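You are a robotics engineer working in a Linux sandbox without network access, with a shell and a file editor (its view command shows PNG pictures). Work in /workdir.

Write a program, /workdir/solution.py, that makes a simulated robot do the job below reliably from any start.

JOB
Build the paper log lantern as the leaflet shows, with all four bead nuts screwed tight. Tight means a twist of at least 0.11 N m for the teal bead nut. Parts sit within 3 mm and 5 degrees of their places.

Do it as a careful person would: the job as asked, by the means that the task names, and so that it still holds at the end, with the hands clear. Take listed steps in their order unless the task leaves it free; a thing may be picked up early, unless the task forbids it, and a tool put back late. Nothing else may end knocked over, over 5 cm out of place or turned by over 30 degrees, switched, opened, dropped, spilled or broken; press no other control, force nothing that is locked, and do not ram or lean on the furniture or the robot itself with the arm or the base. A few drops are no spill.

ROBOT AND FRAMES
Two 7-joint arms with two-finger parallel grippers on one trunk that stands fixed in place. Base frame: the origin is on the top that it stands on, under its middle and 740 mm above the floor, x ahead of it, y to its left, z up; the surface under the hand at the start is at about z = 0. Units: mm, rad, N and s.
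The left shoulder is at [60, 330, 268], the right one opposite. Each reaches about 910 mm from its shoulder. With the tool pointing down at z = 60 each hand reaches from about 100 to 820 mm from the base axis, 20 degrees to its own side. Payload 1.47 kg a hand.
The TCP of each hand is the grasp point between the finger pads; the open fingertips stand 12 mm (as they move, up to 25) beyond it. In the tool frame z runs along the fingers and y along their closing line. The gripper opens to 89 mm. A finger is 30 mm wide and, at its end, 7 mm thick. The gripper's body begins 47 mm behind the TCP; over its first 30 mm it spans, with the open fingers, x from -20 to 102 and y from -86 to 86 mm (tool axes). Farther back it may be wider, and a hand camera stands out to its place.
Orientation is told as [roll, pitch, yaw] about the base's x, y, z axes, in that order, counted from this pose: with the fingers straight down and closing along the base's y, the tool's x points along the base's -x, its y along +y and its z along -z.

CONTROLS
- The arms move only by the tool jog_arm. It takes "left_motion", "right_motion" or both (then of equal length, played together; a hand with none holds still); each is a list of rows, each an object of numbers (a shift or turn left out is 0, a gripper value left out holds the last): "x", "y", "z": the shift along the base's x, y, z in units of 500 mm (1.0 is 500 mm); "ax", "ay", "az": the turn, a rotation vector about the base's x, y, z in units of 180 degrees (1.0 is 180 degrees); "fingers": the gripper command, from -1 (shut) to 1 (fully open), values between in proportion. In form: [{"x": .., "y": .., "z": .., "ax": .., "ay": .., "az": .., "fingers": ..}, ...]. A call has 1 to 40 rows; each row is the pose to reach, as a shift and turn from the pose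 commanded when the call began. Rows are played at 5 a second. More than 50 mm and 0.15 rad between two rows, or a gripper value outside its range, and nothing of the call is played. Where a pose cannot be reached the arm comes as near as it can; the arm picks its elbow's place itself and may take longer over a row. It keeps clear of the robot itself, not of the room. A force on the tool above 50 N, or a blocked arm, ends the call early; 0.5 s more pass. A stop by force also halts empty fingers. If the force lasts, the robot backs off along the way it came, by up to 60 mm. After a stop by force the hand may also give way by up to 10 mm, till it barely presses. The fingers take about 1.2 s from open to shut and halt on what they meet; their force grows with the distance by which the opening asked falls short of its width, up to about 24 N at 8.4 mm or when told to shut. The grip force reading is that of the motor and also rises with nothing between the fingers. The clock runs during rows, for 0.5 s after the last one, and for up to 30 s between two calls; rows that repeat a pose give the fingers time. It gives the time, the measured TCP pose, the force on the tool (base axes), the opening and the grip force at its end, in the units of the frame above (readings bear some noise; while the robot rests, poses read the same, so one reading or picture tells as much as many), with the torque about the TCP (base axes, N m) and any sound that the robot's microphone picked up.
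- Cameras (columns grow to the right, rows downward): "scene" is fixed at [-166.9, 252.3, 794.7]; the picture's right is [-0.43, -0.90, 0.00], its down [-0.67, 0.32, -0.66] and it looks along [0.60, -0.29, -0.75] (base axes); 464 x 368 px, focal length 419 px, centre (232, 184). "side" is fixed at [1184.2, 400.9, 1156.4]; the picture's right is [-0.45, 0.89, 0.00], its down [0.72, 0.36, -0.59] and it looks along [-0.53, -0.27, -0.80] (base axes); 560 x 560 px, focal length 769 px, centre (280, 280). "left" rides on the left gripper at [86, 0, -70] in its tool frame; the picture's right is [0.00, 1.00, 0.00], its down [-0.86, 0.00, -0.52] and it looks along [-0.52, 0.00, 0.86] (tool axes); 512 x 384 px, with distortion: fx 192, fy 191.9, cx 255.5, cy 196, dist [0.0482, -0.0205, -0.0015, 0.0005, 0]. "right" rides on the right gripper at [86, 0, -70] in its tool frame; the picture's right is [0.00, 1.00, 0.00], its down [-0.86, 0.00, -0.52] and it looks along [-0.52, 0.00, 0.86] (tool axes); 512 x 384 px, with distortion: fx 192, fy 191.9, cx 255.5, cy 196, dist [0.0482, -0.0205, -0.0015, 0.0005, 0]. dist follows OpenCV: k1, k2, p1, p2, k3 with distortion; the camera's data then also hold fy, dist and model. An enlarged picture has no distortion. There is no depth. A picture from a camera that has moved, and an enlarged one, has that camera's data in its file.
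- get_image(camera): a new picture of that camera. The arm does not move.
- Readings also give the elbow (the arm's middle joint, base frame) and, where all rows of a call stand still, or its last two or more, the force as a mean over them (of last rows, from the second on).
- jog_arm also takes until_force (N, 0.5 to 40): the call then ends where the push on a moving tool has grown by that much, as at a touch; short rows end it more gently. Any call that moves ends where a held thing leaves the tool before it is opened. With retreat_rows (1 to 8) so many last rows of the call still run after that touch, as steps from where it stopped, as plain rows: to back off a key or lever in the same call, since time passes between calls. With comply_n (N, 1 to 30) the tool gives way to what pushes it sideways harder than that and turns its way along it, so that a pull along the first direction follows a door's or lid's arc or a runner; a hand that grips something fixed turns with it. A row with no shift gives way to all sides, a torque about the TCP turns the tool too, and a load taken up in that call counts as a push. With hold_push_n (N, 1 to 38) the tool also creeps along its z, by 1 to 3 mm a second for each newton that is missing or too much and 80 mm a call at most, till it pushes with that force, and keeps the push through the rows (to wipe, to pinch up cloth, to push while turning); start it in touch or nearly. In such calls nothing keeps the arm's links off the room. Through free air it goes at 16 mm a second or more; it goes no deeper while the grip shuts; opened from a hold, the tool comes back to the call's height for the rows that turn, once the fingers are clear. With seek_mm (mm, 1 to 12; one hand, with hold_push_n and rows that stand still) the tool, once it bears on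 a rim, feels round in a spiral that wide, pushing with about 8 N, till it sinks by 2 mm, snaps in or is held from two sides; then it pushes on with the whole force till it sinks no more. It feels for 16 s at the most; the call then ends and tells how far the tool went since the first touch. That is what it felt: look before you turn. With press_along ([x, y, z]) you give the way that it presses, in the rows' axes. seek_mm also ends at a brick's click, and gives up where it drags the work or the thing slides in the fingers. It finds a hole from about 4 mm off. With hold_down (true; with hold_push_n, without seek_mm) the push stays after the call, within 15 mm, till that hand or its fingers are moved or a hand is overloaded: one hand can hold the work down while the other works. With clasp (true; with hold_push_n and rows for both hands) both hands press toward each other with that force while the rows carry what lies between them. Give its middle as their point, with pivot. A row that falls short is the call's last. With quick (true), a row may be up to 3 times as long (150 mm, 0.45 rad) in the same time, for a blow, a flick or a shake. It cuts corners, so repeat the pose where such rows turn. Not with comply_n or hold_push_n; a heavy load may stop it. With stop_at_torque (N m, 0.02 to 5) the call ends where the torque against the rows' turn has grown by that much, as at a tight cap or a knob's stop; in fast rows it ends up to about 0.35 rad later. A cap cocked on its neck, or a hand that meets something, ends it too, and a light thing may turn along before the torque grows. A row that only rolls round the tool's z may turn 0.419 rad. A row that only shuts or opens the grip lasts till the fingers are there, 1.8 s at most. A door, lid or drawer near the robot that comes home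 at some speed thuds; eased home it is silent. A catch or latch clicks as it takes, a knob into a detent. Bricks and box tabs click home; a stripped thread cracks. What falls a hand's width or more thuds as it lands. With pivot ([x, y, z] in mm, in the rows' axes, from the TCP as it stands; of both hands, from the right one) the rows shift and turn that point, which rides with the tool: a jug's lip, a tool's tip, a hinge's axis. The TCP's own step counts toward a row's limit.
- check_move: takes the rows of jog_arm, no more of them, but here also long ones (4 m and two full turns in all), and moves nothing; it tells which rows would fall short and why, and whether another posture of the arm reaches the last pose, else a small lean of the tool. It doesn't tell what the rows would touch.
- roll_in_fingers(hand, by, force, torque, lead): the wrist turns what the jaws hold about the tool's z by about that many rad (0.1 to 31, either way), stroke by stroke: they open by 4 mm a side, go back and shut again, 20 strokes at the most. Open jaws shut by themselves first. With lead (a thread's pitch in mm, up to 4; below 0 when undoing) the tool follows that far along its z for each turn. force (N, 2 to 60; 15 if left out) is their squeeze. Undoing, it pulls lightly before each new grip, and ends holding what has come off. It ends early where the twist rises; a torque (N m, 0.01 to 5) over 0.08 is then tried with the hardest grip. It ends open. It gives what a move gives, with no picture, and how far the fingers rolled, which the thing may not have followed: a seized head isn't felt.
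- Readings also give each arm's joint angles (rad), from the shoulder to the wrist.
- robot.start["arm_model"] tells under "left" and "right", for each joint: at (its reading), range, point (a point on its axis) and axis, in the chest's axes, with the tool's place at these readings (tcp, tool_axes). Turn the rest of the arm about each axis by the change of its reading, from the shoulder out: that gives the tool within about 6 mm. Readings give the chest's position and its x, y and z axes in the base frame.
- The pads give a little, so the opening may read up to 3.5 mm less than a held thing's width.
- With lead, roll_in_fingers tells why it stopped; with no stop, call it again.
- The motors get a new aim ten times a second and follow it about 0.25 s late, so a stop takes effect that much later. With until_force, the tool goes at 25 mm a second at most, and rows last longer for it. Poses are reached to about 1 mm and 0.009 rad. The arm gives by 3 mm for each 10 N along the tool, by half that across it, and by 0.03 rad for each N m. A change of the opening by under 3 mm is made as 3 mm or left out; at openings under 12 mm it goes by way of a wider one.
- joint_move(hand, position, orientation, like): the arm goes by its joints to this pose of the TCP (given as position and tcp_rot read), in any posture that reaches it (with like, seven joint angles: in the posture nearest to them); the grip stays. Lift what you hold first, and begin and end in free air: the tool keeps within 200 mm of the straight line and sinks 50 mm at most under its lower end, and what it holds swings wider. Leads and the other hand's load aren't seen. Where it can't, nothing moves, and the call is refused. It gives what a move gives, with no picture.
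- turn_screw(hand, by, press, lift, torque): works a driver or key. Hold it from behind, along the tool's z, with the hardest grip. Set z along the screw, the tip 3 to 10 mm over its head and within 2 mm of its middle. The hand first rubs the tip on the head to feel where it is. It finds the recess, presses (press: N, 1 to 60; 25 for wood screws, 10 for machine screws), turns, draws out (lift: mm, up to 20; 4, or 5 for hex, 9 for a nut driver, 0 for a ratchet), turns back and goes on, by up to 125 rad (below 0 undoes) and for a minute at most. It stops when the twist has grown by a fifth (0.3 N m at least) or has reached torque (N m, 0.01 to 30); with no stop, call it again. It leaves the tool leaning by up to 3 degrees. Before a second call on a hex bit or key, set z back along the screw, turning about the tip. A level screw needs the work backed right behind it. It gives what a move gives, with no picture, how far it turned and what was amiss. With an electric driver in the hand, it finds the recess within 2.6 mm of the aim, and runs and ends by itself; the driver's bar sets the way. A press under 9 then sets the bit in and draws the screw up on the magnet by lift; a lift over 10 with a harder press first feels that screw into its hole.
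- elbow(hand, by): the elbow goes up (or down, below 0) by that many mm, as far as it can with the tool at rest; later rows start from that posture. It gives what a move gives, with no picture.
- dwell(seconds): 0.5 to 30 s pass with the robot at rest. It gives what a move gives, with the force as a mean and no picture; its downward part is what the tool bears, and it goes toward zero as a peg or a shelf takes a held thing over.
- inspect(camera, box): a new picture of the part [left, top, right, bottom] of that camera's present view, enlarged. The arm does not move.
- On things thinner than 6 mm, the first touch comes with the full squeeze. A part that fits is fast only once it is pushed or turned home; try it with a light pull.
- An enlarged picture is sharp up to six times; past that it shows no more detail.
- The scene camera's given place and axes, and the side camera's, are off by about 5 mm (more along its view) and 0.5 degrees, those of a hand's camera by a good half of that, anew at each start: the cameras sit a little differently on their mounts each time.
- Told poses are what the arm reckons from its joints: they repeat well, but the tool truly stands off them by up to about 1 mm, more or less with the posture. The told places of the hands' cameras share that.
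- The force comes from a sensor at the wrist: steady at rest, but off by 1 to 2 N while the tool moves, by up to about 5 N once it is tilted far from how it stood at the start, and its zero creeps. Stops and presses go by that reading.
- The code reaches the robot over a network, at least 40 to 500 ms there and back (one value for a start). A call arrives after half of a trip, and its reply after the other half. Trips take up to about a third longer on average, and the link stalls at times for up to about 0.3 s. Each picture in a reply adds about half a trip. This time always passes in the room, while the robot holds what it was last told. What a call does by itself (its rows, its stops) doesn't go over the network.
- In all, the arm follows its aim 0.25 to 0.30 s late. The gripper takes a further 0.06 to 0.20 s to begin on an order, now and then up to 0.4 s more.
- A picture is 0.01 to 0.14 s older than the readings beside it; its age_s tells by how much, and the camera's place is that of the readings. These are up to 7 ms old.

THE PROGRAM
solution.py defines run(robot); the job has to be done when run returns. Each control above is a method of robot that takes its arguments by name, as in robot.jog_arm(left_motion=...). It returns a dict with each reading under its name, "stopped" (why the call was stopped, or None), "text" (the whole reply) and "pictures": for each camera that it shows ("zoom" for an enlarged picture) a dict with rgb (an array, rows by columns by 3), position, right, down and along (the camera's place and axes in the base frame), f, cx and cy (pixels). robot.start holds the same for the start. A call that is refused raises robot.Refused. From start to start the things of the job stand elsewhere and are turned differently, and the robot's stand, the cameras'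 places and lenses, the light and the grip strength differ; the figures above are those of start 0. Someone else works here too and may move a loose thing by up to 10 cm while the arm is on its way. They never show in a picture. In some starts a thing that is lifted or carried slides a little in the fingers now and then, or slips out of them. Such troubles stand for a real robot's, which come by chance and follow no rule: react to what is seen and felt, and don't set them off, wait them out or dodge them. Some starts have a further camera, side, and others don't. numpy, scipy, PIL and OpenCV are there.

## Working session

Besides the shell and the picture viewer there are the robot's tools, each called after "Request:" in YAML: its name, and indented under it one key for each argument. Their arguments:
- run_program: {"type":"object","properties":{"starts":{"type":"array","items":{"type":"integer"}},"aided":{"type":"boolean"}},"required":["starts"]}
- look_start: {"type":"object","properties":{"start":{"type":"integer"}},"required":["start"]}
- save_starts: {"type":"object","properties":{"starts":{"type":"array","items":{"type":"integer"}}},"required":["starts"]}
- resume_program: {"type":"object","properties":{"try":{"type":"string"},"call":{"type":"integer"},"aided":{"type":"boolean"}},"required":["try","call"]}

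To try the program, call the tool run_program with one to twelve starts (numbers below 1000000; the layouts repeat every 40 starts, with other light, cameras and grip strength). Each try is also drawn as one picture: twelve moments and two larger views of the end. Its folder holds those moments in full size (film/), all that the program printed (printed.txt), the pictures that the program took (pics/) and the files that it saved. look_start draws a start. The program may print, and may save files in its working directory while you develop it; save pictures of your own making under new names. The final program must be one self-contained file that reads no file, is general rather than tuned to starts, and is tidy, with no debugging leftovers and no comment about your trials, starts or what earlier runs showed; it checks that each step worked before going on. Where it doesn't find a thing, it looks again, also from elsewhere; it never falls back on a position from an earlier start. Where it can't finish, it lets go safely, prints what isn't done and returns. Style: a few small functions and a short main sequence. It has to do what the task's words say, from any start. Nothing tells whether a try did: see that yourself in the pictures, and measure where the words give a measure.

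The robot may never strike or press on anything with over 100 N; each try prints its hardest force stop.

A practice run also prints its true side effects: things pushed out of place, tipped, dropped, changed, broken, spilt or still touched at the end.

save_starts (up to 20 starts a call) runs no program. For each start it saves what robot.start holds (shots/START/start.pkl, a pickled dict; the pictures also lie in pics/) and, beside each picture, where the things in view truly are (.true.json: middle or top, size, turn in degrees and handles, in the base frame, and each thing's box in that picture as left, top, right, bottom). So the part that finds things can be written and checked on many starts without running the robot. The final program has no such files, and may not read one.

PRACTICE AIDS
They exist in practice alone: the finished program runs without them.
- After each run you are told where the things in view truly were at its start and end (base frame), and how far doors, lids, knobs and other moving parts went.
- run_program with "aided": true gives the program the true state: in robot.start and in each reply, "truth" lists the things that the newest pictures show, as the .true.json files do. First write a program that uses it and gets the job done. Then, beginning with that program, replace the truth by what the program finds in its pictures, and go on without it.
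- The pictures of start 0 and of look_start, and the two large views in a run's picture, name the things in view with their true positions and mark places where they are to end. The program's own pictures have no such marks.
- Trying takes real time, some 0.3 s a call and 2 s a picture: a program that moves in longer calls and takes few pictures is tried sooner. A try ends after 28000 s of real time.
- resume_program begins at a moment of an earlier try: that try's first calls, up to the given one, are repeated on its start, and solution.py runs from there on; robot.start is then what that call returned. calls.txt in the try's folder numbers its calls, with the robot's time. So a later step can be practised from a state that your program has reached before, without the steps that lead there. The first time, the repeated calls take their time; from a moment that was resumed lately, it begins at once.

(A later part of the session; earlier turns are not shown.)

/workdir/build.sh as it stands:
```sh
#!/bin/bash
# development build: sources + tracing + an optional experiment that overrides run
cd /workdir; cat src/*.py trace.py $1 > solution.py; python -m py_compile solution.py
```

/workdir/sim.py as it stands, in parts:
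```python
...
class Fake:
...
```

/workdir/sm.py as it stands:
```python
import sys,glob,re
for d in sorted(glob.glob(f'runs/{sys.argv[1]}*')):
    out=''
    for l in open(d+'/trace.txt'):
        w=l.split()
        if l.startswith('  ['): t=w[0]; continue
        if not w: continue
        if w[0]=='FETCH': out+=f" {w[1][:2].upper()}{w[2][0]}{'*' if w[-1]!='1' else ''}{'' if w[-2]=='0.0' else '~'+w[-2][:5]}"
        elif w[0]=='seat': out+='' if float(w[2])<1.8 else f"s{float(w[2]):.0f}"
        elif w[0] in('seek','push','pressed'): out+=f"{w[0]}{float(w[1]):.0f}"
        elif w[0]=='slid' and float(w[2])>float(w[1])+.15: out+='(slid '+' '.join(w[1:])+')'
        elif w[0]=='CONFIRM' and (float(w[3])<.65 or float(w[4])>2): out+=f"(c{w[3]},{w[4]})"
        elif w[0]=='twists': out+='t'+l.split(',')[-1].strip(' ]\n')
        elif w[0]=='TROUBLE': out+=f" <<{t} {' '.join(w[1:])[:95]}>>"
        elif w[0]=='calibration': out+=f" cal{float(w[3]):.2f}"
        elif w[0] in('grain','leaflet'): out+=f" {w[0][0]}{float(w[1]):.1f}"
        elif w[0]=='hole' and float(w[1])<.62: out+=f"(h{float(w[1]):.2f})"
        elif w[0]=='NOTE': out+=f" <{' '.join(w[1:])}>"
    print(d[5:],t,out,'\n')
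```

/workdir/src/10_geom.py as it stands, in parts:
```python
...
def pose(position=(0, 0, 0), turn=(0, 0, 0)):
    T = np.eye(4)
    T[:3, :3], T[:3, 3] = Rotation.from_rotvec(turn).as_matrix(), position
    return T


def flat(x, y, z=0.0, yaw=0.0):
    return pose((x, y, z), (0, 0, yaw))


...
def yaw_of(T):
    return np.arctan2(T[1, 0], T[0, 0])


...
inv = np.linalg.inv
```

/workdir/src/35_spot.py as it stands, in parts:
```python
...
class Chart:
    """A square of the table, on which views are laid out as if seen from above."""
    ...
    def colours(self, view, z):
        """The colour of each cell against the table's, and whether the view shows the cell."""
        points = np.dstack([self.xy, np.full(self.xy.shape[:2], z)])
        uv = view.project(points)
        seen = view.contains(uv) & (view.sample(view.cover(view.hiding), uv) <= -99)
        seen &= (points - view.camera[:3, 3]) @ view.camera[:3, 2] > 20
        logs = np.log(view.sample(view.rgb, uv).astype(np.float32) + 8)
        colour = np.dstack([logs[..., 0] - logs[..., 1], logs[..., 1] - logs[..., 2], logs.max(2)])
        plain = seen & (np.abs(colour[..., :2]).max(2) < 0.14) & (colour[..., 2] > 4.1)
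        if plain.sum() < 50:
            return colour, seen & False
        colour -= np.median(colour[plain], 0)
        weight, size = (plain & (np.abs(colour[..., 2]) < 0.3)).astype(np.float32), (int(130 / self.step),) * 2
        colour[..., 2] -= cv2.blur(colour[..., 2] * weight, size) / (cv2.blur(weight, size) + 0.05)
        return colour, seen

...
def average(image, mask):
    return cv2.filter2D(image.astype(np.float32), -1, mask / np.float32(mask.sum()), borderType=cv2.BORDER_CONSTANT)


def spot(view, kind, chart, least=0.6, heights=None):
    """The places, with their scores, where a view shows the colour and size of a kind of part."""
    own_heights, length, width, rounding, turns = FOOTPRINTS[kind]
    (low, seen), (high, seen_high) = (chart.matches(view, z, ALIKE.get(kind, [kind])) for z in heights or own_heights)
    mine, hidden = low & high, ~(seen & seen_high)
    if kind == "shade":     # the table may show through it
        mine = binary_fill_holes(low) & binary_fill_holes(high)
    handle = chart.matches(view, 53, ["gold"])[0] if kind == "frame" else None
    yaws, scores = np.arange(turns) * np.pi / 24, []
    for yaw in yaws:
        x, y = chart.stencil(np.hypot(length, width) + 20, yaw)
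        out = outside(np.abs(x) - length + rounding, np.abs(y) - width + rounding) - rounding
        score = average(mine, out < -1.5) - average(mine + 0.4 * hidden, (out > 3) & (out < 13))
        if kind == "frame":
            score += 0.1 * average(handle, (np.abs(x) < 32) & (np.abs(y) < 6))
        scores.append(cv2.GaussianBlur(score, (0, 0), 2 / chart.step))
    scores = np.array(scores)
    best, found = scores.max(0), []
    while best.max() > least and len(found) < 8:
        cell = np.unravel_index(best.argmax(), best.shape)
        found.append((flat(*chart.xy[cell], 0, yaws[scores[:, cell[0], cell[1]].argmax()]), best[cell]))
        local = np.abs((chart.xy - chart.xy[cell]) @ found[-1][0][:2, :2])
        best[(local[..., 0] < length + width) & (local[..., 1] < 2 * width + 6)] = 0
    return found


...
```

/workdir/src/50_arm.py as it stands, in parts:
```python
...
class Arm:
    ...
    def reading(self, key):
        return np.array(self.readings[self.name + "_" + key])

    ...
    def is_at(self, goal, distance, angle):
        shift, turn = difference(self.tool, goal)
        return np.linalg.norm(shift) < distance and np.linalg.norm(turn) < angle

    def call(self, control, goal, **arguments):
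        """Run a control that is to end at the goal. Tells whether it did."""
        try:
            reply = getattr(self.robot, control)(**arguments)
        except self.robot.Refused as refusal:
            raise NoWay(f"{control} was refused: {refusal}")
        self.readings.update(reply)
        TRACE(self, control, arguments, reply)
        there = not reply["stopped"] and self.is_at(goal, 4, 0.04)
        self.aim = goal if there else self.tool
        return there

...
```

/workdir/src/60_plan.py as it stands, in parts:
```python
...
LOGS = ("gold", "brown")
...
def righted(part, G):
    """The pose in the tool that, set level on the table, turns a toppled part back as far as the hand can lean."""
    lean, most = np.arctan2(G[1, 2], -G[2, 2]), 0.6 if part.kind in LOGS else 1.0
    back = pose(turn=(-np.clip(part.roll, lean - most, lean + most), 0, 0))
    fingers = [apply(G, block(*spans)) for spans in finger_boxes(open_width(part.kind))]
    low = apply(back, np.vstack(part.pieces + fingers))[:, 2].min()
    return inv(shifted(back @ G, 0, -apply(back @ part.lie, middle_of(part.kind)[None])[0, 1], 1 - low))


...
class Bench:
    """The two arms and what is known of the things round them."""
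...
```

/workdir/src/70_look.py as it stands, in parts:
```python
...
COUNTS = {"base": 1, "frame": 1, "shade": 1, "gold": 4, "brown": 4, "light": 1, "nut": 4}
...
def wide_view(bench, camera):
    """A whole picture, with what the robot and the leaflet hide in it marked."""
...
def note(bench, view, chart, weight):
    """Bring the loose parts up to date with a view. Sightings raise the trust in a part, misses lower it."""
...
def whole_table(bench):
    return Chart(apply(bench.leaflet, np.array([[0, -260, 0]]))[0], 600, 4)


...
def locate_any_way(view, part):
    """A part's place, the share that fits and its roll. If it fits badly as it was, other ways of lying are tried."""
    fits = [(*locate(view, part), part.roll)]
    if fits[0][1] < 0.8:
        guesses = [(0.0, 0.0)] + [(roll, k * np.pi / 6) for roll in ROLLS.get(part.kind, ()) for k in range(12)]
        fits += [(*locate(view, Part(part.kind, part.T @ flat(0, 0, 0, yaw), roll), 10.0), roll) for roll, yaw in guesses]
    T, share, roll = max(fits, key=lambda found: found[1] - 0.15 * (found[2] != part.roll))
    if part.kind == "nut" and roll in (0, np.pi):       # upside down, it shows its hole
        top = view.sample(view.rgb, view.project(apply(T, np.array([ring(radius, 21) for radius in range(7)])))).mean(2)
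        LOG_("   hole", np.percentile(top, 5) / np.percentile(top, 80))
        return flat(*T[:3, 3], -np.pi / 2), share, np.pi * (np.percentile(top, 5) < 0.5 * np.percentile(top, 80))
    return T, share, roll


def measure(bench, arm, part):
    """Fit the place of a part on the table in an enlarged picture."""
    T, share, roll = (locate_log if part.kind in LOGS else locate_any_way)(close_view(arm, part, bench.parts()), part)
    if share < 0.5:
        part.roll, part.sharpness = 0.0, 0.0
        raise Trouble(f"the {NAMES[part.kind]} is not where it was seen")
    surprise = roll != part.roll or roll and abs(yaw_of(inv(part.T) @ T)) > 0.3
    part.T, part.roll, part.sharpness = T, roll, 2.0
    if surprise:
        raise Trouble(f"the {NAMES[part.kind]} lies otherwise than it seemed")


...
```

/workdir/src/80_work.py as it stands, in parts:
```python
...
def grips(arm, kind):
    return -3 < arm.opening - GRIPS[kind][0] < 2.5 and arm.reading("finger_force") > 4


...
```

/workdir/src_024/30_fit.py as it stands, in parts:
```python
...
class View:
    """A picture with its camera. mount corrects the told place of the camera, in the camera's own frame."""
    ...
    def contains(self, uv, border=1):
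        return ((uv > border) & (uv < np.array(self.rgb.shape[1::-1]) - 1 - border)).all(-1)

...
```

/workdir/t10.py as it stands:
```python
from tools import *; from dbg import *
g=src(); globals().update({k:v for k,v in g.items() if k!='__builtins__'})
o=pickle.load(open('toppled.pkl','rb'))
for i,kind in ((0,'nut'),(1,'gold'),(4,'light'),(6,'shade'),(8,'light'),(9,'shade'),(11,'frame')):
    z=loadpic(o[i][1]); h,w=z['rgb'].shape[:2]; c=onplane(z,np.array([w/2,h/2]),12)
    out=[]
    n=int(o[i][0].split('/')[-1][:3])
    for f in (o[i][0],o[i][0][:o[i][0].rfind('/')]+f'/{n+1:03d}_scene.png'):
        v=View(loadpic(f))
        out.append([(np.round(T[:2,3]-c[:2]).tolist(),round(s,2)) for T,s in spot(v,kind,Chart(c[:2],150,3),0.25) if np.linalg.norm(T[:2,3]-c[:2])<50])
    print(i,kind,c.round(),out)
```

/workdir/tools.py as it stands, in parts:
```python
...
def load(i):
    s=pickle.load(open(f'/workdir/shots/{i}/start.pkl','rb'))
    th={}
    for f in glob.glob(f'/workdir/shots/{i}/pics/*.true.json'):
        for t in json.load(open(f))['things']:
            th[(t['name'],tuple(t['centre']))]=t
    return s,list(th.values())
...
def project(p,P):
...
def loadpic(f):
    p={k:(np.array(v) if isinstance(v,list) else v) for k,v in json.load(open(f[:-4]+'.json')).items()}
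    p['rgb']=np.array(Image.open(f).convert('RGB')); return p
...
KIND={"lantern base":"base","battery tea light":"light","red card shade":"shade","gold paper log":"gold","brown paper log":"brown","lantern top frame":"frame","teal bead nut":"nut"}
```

```bash
cd /workdir; python sm.py 026 | sed 's/lies otherwise than it seemed/OTH/g; s/the //g'; grep "locate base" runs/026_start1000/trace.txt | tail -22 | cut -c1-90; grep twists runs/026_start1000/trace.txt
```

```text
026_start1000 [1848.3]  l7.3 cal0.85 cal0.84 LIr <light [134]> SHr <shade [90]> GOr <gold []> GOr <<[190.0] exp joint_move was refused: it found no way there; nothing moved>> NUr <nut [124]> NUr <<[274.3] exp hand did not get to its place (None)>> LIr <<[287.7] tea light OTH>> LIr*~2.34 LIr g0.4 SHr <<[380.9] shade OTH>> SHr*~1.57 SHr GOr GOl BRl BRl(c0.39,2.6) GOl* <<[688.2] gold log OTH>> GOl*~1.57 GOl <<[755.7] gold log OTH>> GOl*~1.57 GOl GOl* GOl(slid 0.78 0.99 [ 0.6 0.5 -2.1]) BRl BRl FRl NUl(h0.61)s4seek-1t0.2 NUl <<[1199.6] bead nut OTH>> NUls3seek-0t0.21 NUrs4seek-0t0.23 NUr*~2.18 <<[1538.1] hand did not get to its place (stopped in row 6 (right hand): held thing left tool;>>(c0.18,5.2)(c0.18,4.3)(c0.13,4.0) NUl <<[1594.0] bead nut OTH>> NUl*~2.18 NUl(slid 0.79 1.0 [-2. -0.8 0.6])s4seek-0t0.24 <<[1792.1] base is not where it was seen>>(c0.53,2.9)t0.32 

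026_start1003 [1757.0]  l7.1 cal0.82 cal0.89 LIr <light [90]> SHl <shade [90]> GOl <gold [0]> GOl <<[221.5] exp hand did not get to its place (stopped in row 10 (left hand): force on tool cha>> NUl <nut [90]> NUl <nut [90]>(c0.35,0.4) LIl <<[347.4] tea light OTH>> LIl*~1.57 LIl g2.4 SHl <<[438.7] shade OTH>> SHl*~1.57 SHls4seek-1 GOl GOr BRr BRr GOl* GOl GOl* GOl BRl BRr FRr NUrs4seek-0t-0.03 <<[1066.2] hand did not get to its place (None)>>(c0.67,3.5)t0.2 NUl <<[1180.2] bead nut OTH>> NUl <<[1192.5] bead nut OTH>> NUls4seek-1t0.21 NUl*~1.57 NUls5seek-1t0.21 NUl*~1.57 NUls5seek-0t0.22 

026_start1012 [2520.5]  l8.2 cal0.86 cal0.87 LIr <light [90]> SHr <shade [90]> GOr <gold [0]> GOr <gold [0]> NUr <nut [180]> NUr <nut [158]> LIr <<[300.9] tea light is gone from its place>>(c0.31,0.3) <<[424.8] no hand reaches a tea light>>(c0.31,0.4) <<[544.6] no hand reaches a tea light>>(c0.31,0.4) <<[669.1] no hand reaches a tea light>>(c0.31,0.3) <<[797.3] no hand reaches a tea light>>(c0.32,0.3) LIr <<[880.0] tea light OTH>> LIr*~1.57 LIr g0.3 SHr <<[972.0] shade OTH>> SHr*~1.57 SHr GOr GOr BRr BRr GOl GOl BRl BRl FRl NUl <<[1390.4] bead nut OTH>> NUls4seek-0t0.24 NUr <<[1560.8] bead nut is gone from its place>>(c0.09,5.8)(c0.02,2.0)(c0.07,5.5) NUr <<[1616.6] bead nut is gone from its place>>(c0.04,5.6)(c0.07,5.8)(c0.04,5.9) NUr <<[1672.4] bead nut is gone from its place>>(c0.07,5.3)(c0.11,5.9)(c0.07,6.3) NUr <<[1728.1] bead nut is gone from its place>>(c0.11,5.6)(c0.02,4.0)(c0.02,2.3) NUr <<[1787.0] bead nut OTH>> NUrt0.22 NUr*~2.18 <<[1968.6] fingers did not shut on bead nut>> NUr*~2.18 <<[1978.0] bead nut OTH>> NUl*~2.18 <<[1997.6] bead nut OTH>> NUl*~1.57 NUl <<[2048.7] bead nut OTH>> NUl*~1.57 NUlt0.23 NUr*~2.18 <<[2255.6] bead nut OTH>> NUr*~2.18 NUr <<[2301.8] bead nut OTH>>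 NUr*~2.18 NUr <<[2353.7] hand did not get to its place (None)>> NUrt0.27 

026_start1015 [2313.2]  l7.3 cal0.85 cal0.84 SHr <shade [90]> GOr <gold [90]> GOl <gold [90]> NUl <nut [125]> NUr <nut [158]> LIr* LIr g3.0 SHr <<[384.4] shade OTH>> SHr*~1.57 <<[408.8] joint_move was refused: it found no way there; nothing moved>> <<[414.3] joint_move was refused: it found no way there; nothing moved>> <<[414.3] joint_move was refused: it found no way there; nothing moved>> SHr GOr <<[490.6] gold log OTH>> GOl <<[512.6] gold log OTH>> GOl*~1.57 <<[552.0] fingers did not shut on gold log>> GOl*~1.57 <<[579.6] gold log is gone from its place>>(c0.32,2.9) GOl <<[622.0] gold log OTH>>(c0.22,2.7) GOr <<[693.9] gold log OTH>> GOr*~1.57 GOr <<[769.0] gold log OTH>> GOr*~1.57 GOr GOr*~1.57 GOr BRr BRr GOr* GOr GOl* GOl BRls18push1 BRl* BRl FRl NUl <<[1433.8] bead nut OTH>> NUr <<[1458.9] bead nut OTH>> NUrs4seek-0t0.19 NUrs4seek-0t0.22 NUr*~2.18 <<[1825.2] bead nut OTH>> NUl*~2.18 NUls4seek-1t0.18 NUr*~2.18 <<[2065.6] bead nut OTH>> NUr*~2.18 <<[2083.0] bead nut OTH>> NUr*~2.18 <<[2097.4] bead nut OTH>> NUr*~2.18 <<[2126.5] fingers did not shut on bead nut>> NUr*~2.18 <<[2137.4] bead nut OTH>> NUr*~2.18 <<[2148.4] bead nut OTH>> NUr*~2.18 <<[2167.0] bead nut OTH>> NUr*~2.18 <<[2182.0] bead nut OTH>> NUr*~2.18 NUr <<[2240.6] bead nut OTH>> NUr*~1.57 NUr <<[2296.6] hand did not get to its place (None)>> 

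  #125 locate base share=0.67 at [437.8  95.2  -0. ] yaw=73.8 moved [-5.16 -4.85 -0.  ] [-
  #126 locate base share=0.67 at [437.8  95.2  -0. ] yaw=73.7 moved [-4.1  -5.75 -0.  ] [-
  #127 locate base share=0.36 at [438.8  94.   -0. ] yaw=82.3 moved [-7.28 -4.65 -0.  ] [ 
  #128 locate base share=0.67 at [437.8  95.2  -0. ] yaw=73.8 moved [-5.16 -4.86 -0.  ] [-
  #131 locate base share=0.61 at [437.1  95.3  -0. ] yaw=74.1 moved [-0.06  0.52 -0.  ] [-
  #147 locate base share=0.62 at [437.4  94.5  -0. ] yaw=74.1 moved [-0.84 -0.52 -0.  ] [-
  #149 locate base share=0.15 at [441.4  99.5  -0. ] yaw=77.3 moved [ 5.75 -2.53 -0.  ] [0
  #150 locate base share=0.19 at [430.2 106.6  -0. ] yaw=76.5 moved [ 9.49 10.18 -0.  ] [-
  #151 locate base share=0.23 at [431.5 105.3   0. ] yaw=60.0 moved [ 6.7 10.1  0. ] [ 0. 
  #152 locate base share=0.15 at [433.8 105.   -0. ] yaw=81.7 moved [ 9.99  4.37 -0.  ] [-
  #153 locate base share=0.28 at [429.4 113.1   0. ] yaw=66.8 moved [15.53 12.71  0.  ] [-
  #154 locate base share=0.64 at [421.6 118.6  -0. ] yaw=52.1 moved [-0.04  4.79 -0.  ] [-
  #155 locate base share=0.63 at [421.6 118.6  -0. ] yaw=52.1 moved [-0.04  4.76 -0.  ] [-
  #156 locate base share=0.63 at [421.6 118.6  -0. ] yaw=52.0 moved [-0.97  4.7  -0.  ] [-
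  #157 locate base share=0.61 at [421.6 118.6  -0. ] yaw=52.3 moved [ 0.98  4.73 -0.  ] [ 
  #158 locate base share=0.64 at [421.6 118.6  -0. ] yaw=52.1 moved [-0.03  4.76 -0.  ] [-
  #159 locate base share=0.61 at [421.5 118.5  -0. ] yaw=51.8 moved [-0.1   0.02 -0.  ] [-
  #163 locate base share=0.16 at [422.9 123.   -0. ] yaw=51.7 moved [ 4.14  1.67 -0.  ] [ 
  #164 locate base share=0.27 at [421.  131.7  -0. ] yaw=42.0 moved [ 9.74  8.54 -0.  ] [ 
  #165 locate base share=0.31 at [418.9 130.8  -0. ] yaw=40.3 moved [ 5.69 10.97 -0.  ] [-
  #166 locate base share=0.25 at [430.8 123.6   0. ] yaw=59.9 moved [ 8.42 -5.96  0.  ] [ 
  #167 locate base share=0.62 at [422.7 134.   -0. ] yaw=40.3 moved [12.65  8.58 -0.  ] [ 
   twists 0.0 10.4 [0.09, 0.14, 0.14, 0.05, 0.19, 0.2]
   twists 0.01 8.3 [0.08, 0.09, 0.1, 0.16, 0.18, 0.15, 0.21]
   twists 0.01 7.2 [0.1, 0.13, 0.17, 0.23]
   twists 0.0 11.3 [0.06, 0.12, 0.13, 0.2, 0.24]
   twists 0.0 9.2 [0.14, 0.1, 0.1, 0.32]
```

```bash
cd /workdir; for s in 1003 1012 1015; do grep -B4 "did not get to its place (None)" runs/026_start$s/trace.txt | tail -5 | cut -c1-215; done; grep -h -B2 "did not shut" runs/026*/trace.txt | grep -o "w=[0-9./]*" | tr '\n' ' '; grep -B22 "twists.*-0.03" runs/026_start1003/trace.txt | cut -c1-215 | tail -23
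```

```text
   twists 0.0 8.6 [0.01, 0.01, 0.02, 0.02, 0.02, 0.02, 0.02, -0.03]
   turned 0.976 False
  [1065.3] r jog_arm 2 rows to [0. 0. 0.] f=None  ->  p=[500.1, 77.5, 114.5] r=[0.004, 0.001, -0.915] F=[-0.1, 0.3, -0.5] M=[-0.04, -0.01, -0.01] w=33.1/0.1 
  [1066.2] r jog_arm 1 rows to [-0.2 -1.1  2.6] f=None  ->  p=[499.8, 75.1, 110.0] r=[-0.003, 0.005, -0.914] F=[-0.2, 0.4, -0.5] M=[-0.06, -0.02, 0.0] w=33.1/0.1 
TROUBLE the hand did not get to its place (None)
  [2349.4] r jog_arm 4 rows to [ -6.   9. -80.] f=None  ->  p=[570.7, -170.3, 97.7] r=[0.002, 0.0, 1.051] F=[0.9, 0.1, 0.6] M=[-0.01, 0.14, -0.01] w=35.6/0.0 
  #231 locate nut share=0.83 at [ 572.2 -171.4    0. ] yaw=0.0 moved [ 1.19 -0.38  0.  ] [-0. -0.  0.]
   hole 0.7578217821782177
  [2353.7] r jog_arm 13 rows to [  1.2  -0.4 -30. ] f=None  ->  p=[572.2, -172.6, 69.7] r=[0.002, 0.002, -0.391] F=[0.7, 0.1, 0.5] M=[-0.03, 0.12, 0.0] w=35.6/0.0 {'right hand out of reach, approached as far as the 
TROUBLE the hand did not get to its place (None)
  [2292.2] r jog_arm 4 rows to [ -3.   3. -80.] f=None  ->  p=[596.9, -192.7, 97.3] r=[0.004, 0.002, 1.047] F=[1.2, 0.1, 0.8] M=[0.0, 0.18, 0.02] w=35.2/0.0 
  #227 locate nut share=0.94 at [ 597.5 -190.7    0. ] yaw=-0.0 moved [0.52 2.26 0.  ] [-0. -0. -0.]
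   hole 0.7518608113137328
  [2296.6] r jog_arm 13 rows to [  0.5   2.3 -30. ] f=None  ->  p=[596.7, -188.5, 69.0] r=[0.0, 0.002, -0.405] F=[0.7, 0.3, 1.0] M=[-0.02, 0.12, 0.02] w=35.2/0.1 {'right hand out of reach, approached as far as the a
TROUBLE the hand did not get to its place (None)
w=28.1/28.4 w=35.6/0.0 w=7.1/0.1 w=28.1/0.1 w=28.1/27.7 w=34.7/0.0   [1036.9] r jog_arm 12 rows to [0. 0. 0.] f=None {'stop_at_torque': 0.08} ->  p=[498.7, 77.3, 113.4] r=[-0.002, 0.001, 1.576] F=[-2.7, -1.8, 0.9] M=[-0.05, -0.06, 0.01] w=24.7/28.0 
   turned 4.484 False
  [1038.2] r jog_arm 2 rows to [0. 0. 0.] f=None  ->  p=[499.6, 77.7, 113.1] r=[-0.002, 0.002, 1.585] F=[-0.2, 0.3, -0.4] M=[-0.04, -0.02, 0.0] w=33.6/0.1 
  [1039.1] r jog_arm 1 rows to [0. 0. 1.] f=None  ->  p=[499.7, 77.9, 114.1] r=[-0.002, 0.002, 1.585] F=[-0.2, 0.2, -0.4] M=[-0.03, -0.03, 0.0] w=33.6/0.1 
  [1042.3] r jog_arm 12 rows to [0. 0. 0.] f=None  ->  p=[499.6, 77.8, 114.4] r=[-0.002, -0.002, -0.22] F=[-0.4, 0.4, -0.3] M=[-0.04, -0.05, 0.0] w=33.6/0.0 
  [1044.0] r jog_arm 2 rows to [0. 0. 0.] f=None  ->  p=[499.9, 78.4, 114.6] r=[0.0, -0.002, -0.222] F=[1.2, 2.5, -0.2] M=[-0.03, -0.08, 0.0] w=24.5/27.7 
  [1044.9] r jog_arm 1 rows to [ 0.  0. -1.] f=None  ->  p=[500.1, 78.5, 114.6] r=[-0.002, -0.002, -0.222] F=[-0.8, 0.1, 2.1] M=[0.0, -0.07, 0.01] w=24.5/27.8 
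  [1046.4] r jog_arm 12 rows to [0. 0. 0.] f=None {'stop_at_torque': 0.08} -> stopped in row 4 (right hand): the torque grew by the amount asked; the commanded pose is now the measured one p=[499.2, 77.7, 114.4] r=[
   turned 1.184 True
  [1047.7] r jog_arm 2 rows to [0. 0. 0.] f=None  ->  p=[499.3, 77.7, 114.4] r=[-0.002, 0.0, -1.136] F=[-0.2, 0.3, -0.3] M=[-0.04, -0.03, 0.0] w=33.6/0.1 
  [1048.7] r jog_arm 1 rows to [ 0.4 -1.3 -0.5] f=None  ->  p=[499.8, 76.7, 114.5] r=[-0.002, 0.0, -1.136] F=[-0.1, 0.5, -0.4] M=[-0.07, -0.02, 0.0] w=33.6/0.0 
  [1050.0] r jog_arm 3 rows to [0. 0. 0.] f=None  ->  p=[499.4, 76.7, 113.5] r=[0.0, -0.003, 0.047] F=[-0.1, 0.3, -0.4] M=[-0.04, -0.01, 0.0] w=33.6/0.0 
  [1051.7] r jog_arm 2 rows to [0. 0. 0.] f=None  ->  p=[499.7, 77.6, 114.8] r=[0.003, -0.005, 0.045] F=[0.5, 2.8, 0.3] M=[0.02, -0.03, 0.0] w=24.5/27.7 
  [1052.7] r jog_arm 1 rows to [ 0.   0.  -2.5] f=None  ->  p=[499.8, 77.6, 114.8] r=[0.003, -0.005, 0.045] F=[-2.0, 0.6, 4.5] M=[-0.02, 0.01, -0.01] w=24.5/27.5 
  [1054.0] r jog_arm 3 rows to [ 0.   0.  -0.5] f=None  ->  p=[499.8, 77.5, 114.8] r=[0.003, -0.003, -0.07] F=[-2.7, 0.1, 6.2] M=[-0.15, 0.03, 0.01] w=24.5/27.9 
  [1055.3] r jog_arm 3 rows to [ 0.   0.  -0.5] f=None  ->  p=[499.8, 77.5, 114.7] r=[0.004, -0.004, -0.189] F=[-2.9, 0.1, 6.0] M=[-0.13, 0.05, 0.01] w=24.5/27.8 
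  [1056.6] r jog_arm 3 rows to [ 0.   0.  -0.5] f=None  ->  p=[499.9, 77.5, 114.7] r=[0.004, 0.0, -0.309] F=[-3.6, -0.5, 7.3] M=[-0.15, 0.07, 0.02] w=24.5/27.4 
  [1058.0] r jog_arm 3 rows to [ 0.   0.  -0.5] f=None  ->  p=[500.0, 77.5, 114.7] r=[0.003, 0.0, -0.436] F=[-3.2, -0.9, 7.3] M=[-0.16, 0.09, 0.02] w=24.5/27.9 
  [1059.3] r jog_arm 3 rows to [ 0.   0.  -0.5] f=None  ->  p=[500.0, 77.5, 114.6] r=[0.004, 0.0, -0.553] F=[-4.4, -1.1, 9.0] M=[-0.16, 0.13, 0.02] w=24.5/27.8 
  [1060.6] r jog_arm 3 rows to [ 0.   0.  -0.5] f=None  ->  p=[500.0, 77.5, 114.6] r=[0.004, 0.0, -0.672] F=[-3.9, -1.6, 8.7] M=[-0.18, 0.12, 0.02] w=24.5/28.1 
  [1062.0] r jog_arm 3 rows to [ 0.   0.  -0.5] f=None  ->  p=[500.0, 77.5, 114.6] r=[0.005, 0.0, -0.791] F=[-2.9, -0.3, 9.3] M=[-0.21, 0.16, 0.02] w=24.5/27.9 
  [1063.4] r jog_arm 3 rows to [ 0.   0.  -0.5] f=None  ->  p=[500.0, 77.5, 114.6] r=[0.005, 0.001, -0.915] F=[-2.5, -0.2, 8.6] M=[-0.16, 0.12, -0.03] w=24.5/27.7 
   twists 0.0 8.6 [0.01, 0.01, 0.02, 0.02, 0.02, 0.02, 0.02, -0.03]
```

```bash
cd /workdir; grep -m1 -h "out of reach, appr" runs/026_start1012/trace.txt | cut -c190-600; python - <<'E'
def sub(p,a,b):
    s=open(p).read(); assert s.count(a)==1,(p,a,s.count(a)); open(p,'w').write(s.replace(a,b))
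sub('src/70_look.py','''        return flat(*T[:3, 3], -np.pi / 2), share, np.pi * (np.percentile(top, 5) < 0.5 * np.percentile(top, 80))
    return''','''        roll = np.pi * (np.percentile(top, 5) < 0.5 * np.percentile(top, 80))
    return flat(*T[:3, 3], -np.pi / 2) if roll == np.pi else''')
sub('src/70_look.py','''    if fits[0][1] < 0.8:
        guesses''','''    if fits[0][1] < (0.7 if part.roll else 0.8):
        guesses''')
sub('src/70_look.py','''key=lambda found: found[1] - 0.15 * (found[2] != part.roll))''','''key=lambda found: found[1] - 0.15 * (found is not fits[0] and bool(found[2] or part.roll)))''')
sub('src/70_look.py','abs(yaw_of(inv(part.T) @ T)) > 0.3','abs(yaw_of(inv(part.T) @ T)) > 0.5')
sub('src/80_work.py','GRIPS[kind][0] < 2.5 and','GRIPS[kind][0] < 4 and')
sub('src/60_plan.py','''    lean, most = np.arctan2(G[1, 2], -G[2, 2]), 0.6 if part.kind in LOGS else 1.0
    back = pose(turn=(-np.clip(part.roll, lean - most, lean + most), 0, 0))''','''    lean = np.arctan2(G[1, 2], -G[2, 2])
    back = pose(turn=(-np.clip(part.roll, lean - 1, lean + 1), 0, 0))''')
E
cat > t19.py <<'E'
from sim import *
bad=[];sc={k:[] for k in ('light','nut','shade')}; ph={k:[] for k in sc}
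for i in eval(sys.argv[1]):
    s,th=load(i); f=Fake(s); b=f.b=Bench(f); b.leaflet=L[i]
    f.get_image=lambda camera:s
    old=dict(COUNTS); COUNTS.clear(); COUNTS.update({k:old[k] for k in ('base','frame','light','nut','shade')})
    for c in b.cameras: note(b,wide_view(b,c),whole_table(b),.5)
    COUNTS.update(old)
    for k in sc:
        tr=[np.array(t['centre'][:2]) for t in th if KIND[t['name']]==k]; ps=[p for p in b.loose if p.kind==k]
        for t in tr: sc[k].append(max([p.trust for p in ps if np.linalg.norm(p.T[:2,3]-t)<25],default=0))
        ph[k]+=[(i,round(float(p.trust),2)) for p in ps if min([np.linalg.norm(p.T[:2,3]-t) for t in tr],default=99)>=25]
for k in sc: print(k,len(sc[k]),'trusted',sum(np.array(sc[k])>.6),'seen',sum(np.array(sc[k])>0),'phantoms',ph[k])
E
python t19.py 'range(0,40,2)'
```

```text
 approached as far as the arm can': 'row 13 (row 13: joint 7 at its end (1 is at the shoulder); short by 3.0 mm and 0.14 rad)'}
light 20 trusted 18 seen 20 phantoms []
nut 80 trusted 72 seen 80 phantoms [(8, 0.2)]
shade 20 trusted 16 seen 19 phantoms []
```

```bash
cd /workdir; python - <<'E'
def sub(p,a,b):
    s=open(p).read(); assert s.count(a)==1,(p,a,s.count(a)); open(p,'w').write(s.replace(a,b))
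sub('src/35_spot.py','''    if kind == "shade":     # the table may show through it
''','''    if rounding:        # these may show a hole
''')
sub('src/35_spot.py','''        if kind == "frame":
            score +=''','''        if kind == "light":     # on its side it fills only the middle
            score += (average(mine, out < -10) - average(mine, out < -1.5)) / 2
        if kind == "frame":
            score +=''')
E
python t19.py 'range(0,40,2)'; python t10.py | sed 's/np.float32//g'; cat > t20.py <<'E'
from tools import *; from dbg import *
g=src(); globals().update({k:v for k,v in g.items() if k!='__builtins__'})
import re
L=open('runs/026_start1012/trace.txt').read()
print(re.findall(r"FETCH light.*",L), re.findall(r"FETCH nut.*",L)[3:9])
for kind,xy in (('light',[float(x) for x in re.findall(r"FETCH light \w+ \[(.*?)\]",L)[3].split()]),('nut',[float(x) for x in re.findall(r"FETCH nut \w+ \[(.*?)\]",L)[5].split()])):
  o=[]
  for f in sorted(glob.glob('runs/026_start1012/pics/*.png'),key=lambda f:int(f.split('/')[-1].split('_')[0])):
    n=int(f.split('/')[-1].split('_')[0])
    if 'zoom' in f or not (150<n<330 if kind=='light' else 900<n<1050): continue
    v=View(loadpic(f))
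    if not v.contains(v.project(np.array([xy+[10]])),10).all(): continue
    o.append((f.split('/')[-1][:-4][:6],[round(float(s),2) for T,s in spot(v,kind,Chart(xy,120,3),.3) if np.linalg.norm(T[:2,3]-xy)<25]))
  print(kind,o)
E
python t20.py
```

```text
light 20 trusted 19 seen 20 phantoms [(0, 0.17)]
nut 80 trusted 72 seen 80 phantoms [(8, 0.2)]
shade 20 trusted 16 seen 19 phantoms []
0 nut [246. 168.  12.] [[([0.0, 6.0], (0.82))], [([15.0, 9.0], (0.86))]]
1 gold [288. 205.  12.] [[([-6.0, 9.0], (0.89))], [([12.0, 12.0], (0.8))]]
4 light [243. 157.  12.] [[([0.0, 3.0], (0.94))], [([21.0, 9.0], (0.95))]]
6 shade [587. 240.  12.] [[([12.0, 6.0], (0.85))], [([9.0, 6.0], (0.76))]]
8 light [381.  29.  12.] [[([0.0, 0.0], (0.87))], [([-21.0, 6.0], (0.71))]]
9 shade [ 541. -171.   12.] [[([12.0, 15.0], (0.74))], [([12.0, 30.0], (0.45))]]
11 frame [456. -20.  12.] [[([-15.0, 12.0], (0.85))], [([-18.0, 18.0], (0.82))]]
['FETCH light right [306.  -4.] 0.0 1', 'FETCH light right [327.  20.] 0.0 1', 'FETCH light right [334.  16.] 0.0 1', 'FETCH light right [331.85726109  17.06421936] 1.57 8', 'FETCH light right [327.  20.] 0.0 1'] ['FETCH nut left [325. -80.] 0.0 1', 'FETCH nut right [676.80459168 -71.66016323] 0.0 1', 'FETCH nut right [682. -72.] 0.0 1', 'FETCH nut right [682. -72.] 0.0 1', 'FETCH nut right [682. -72.] 0.0 1', 'FETCH nut right [682. -72.] 0.0 1']
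light [('164_ri', [0.77]), ('165_ri', [0.76]), ('179_sc', [0.68]), ('180_ri', [0.78]), ('181_le', []), ('182_si', [0.96]), ('187_le', [0.8]), ('189_le', [0.78]), ('195_ri', [0.75]), ('197_ri', [0.88]), ('204_le', [0.83]), ('208_le', [0.76]), ('210_le', [0.77]), ('217_ri', [0.8]), ('219_ri', [0.76]), ('233_sc', [0.69]), ('234_ri', [0.77]), ('235_le', []), ('236_si', [0.96]), ('240_le', [0.8]), ('243_le', [0.75]), ('249_ri', [0.76]), ('251_ri', [0.89]), ('259_le', [0.83]), ('263_le', [0.76]), ('266_le', [0.8]), ('271_ri', [0.81]), ('273_ri', [0.75]), ('286_sc', [0.68]), ('287_ri', [0.77]), ('288_le', []), ('289_si', [0.95]), ('293_le', [0.78]), ('295_le', [0.74]), ('301_ri', [0.75]), ('303_ri', [0.87]), ('309_le', [0.85]), ('314_le', [0.77]), ('316_le', [0.75]), ('322_ri', [0.79]), ('324_ri', [0.76])]
nut [('901_ri', []), ('902_ri', []), ('915_sc', [0.92]), ('917_le', []), ('918_si', []), ('922_le', [0.88]), ('928_ri', [0.94]), ('931_ri', [0.92]), ('1025_r', [0.93]), ('1032_r', [0.71]), ('1036_r', [0.92]), ('1039_r', [0.85]), ('1046_l', [0.91]), ('1049_l', [0.89])]
```

```bash
cd /workdir; python - <<'E'
def sub(p,a,b):
    s=open(p).read(); assert s.count(a)==1,(p,a,s.count(a)); open(p,'w').write(s.replace(a,b))
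sub('src/50_arm.py','''        there = not reply["stopped"] and self.is_at(goal, 4, 0.04)
''','''        give = np.linalg.norm(self.reading("contact_force")) / 2
        there = not reply["stopped"] and self.is_at(goal, 4 + give, 0.04)
''')
E
grep -h "seek_mm" runs/026_start1003/trace.txt | head -3 | cut -c1-420; ./build.sh; python sim.py '[3]'
```

```text
  [519.6] l jog_arm 1 rows to [0. 0. 0.] f=None {'hold_push_n': 4, 'seek_mm': 3} -> stopped in row 1 (left hand): it sank and bears again, or is held from two sides; the commanded pose is now the measured one p=[451.5, 29.6, 63.1] r=[0.002, 0.002, -1.325] F=[0.1, 0.0, 0.4] M=[0.06, 0.0, 0.02] w=54.0/9.2 {'the left tool went since the first touch': [1.5, 1.2, -1.4]}
  [1012.0] r jog_arm 1 rows to [0. 0. 0.] f=None {'hold_push_n': 4, 'seek_mm': 3} -> stopped in row 1 (right hand): it sank and bears again, or is held from two sides; the commanded pose is now the measured one p=[499.3, 79.2, 117.5] r=[-0.014, -0.008, -1.391] F=[-1.9, -1.9, 1.8] M=[-0.02, -0.13, -0.01] w=24.7/24.0 {'the right tool went since the first touch': [-0.6, -0.8, -3.7]}
  [1239.4] l jog_arm 1 rows to [0. 0. 0.] f=None {'hold_push_n': 4, 'seek_mm': 3} -> stopped in row 1 (left hand): it sank and bears again, or is held from two sides; the commanded pose is now the measured one p=[395.7, -4.2, 116.9] r=[-0.002, -0.005, -2.911] F=[0.3, -0.9, 0.5] M=[0.0, 0.01, 0.02] w=24.0/22.1 {'the left tool went since the first touch': [-3.4, 0.1, -5.2]}
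3 OK llllllrrrrrrrrll base [450.  28.] False [] 333 15 []
```

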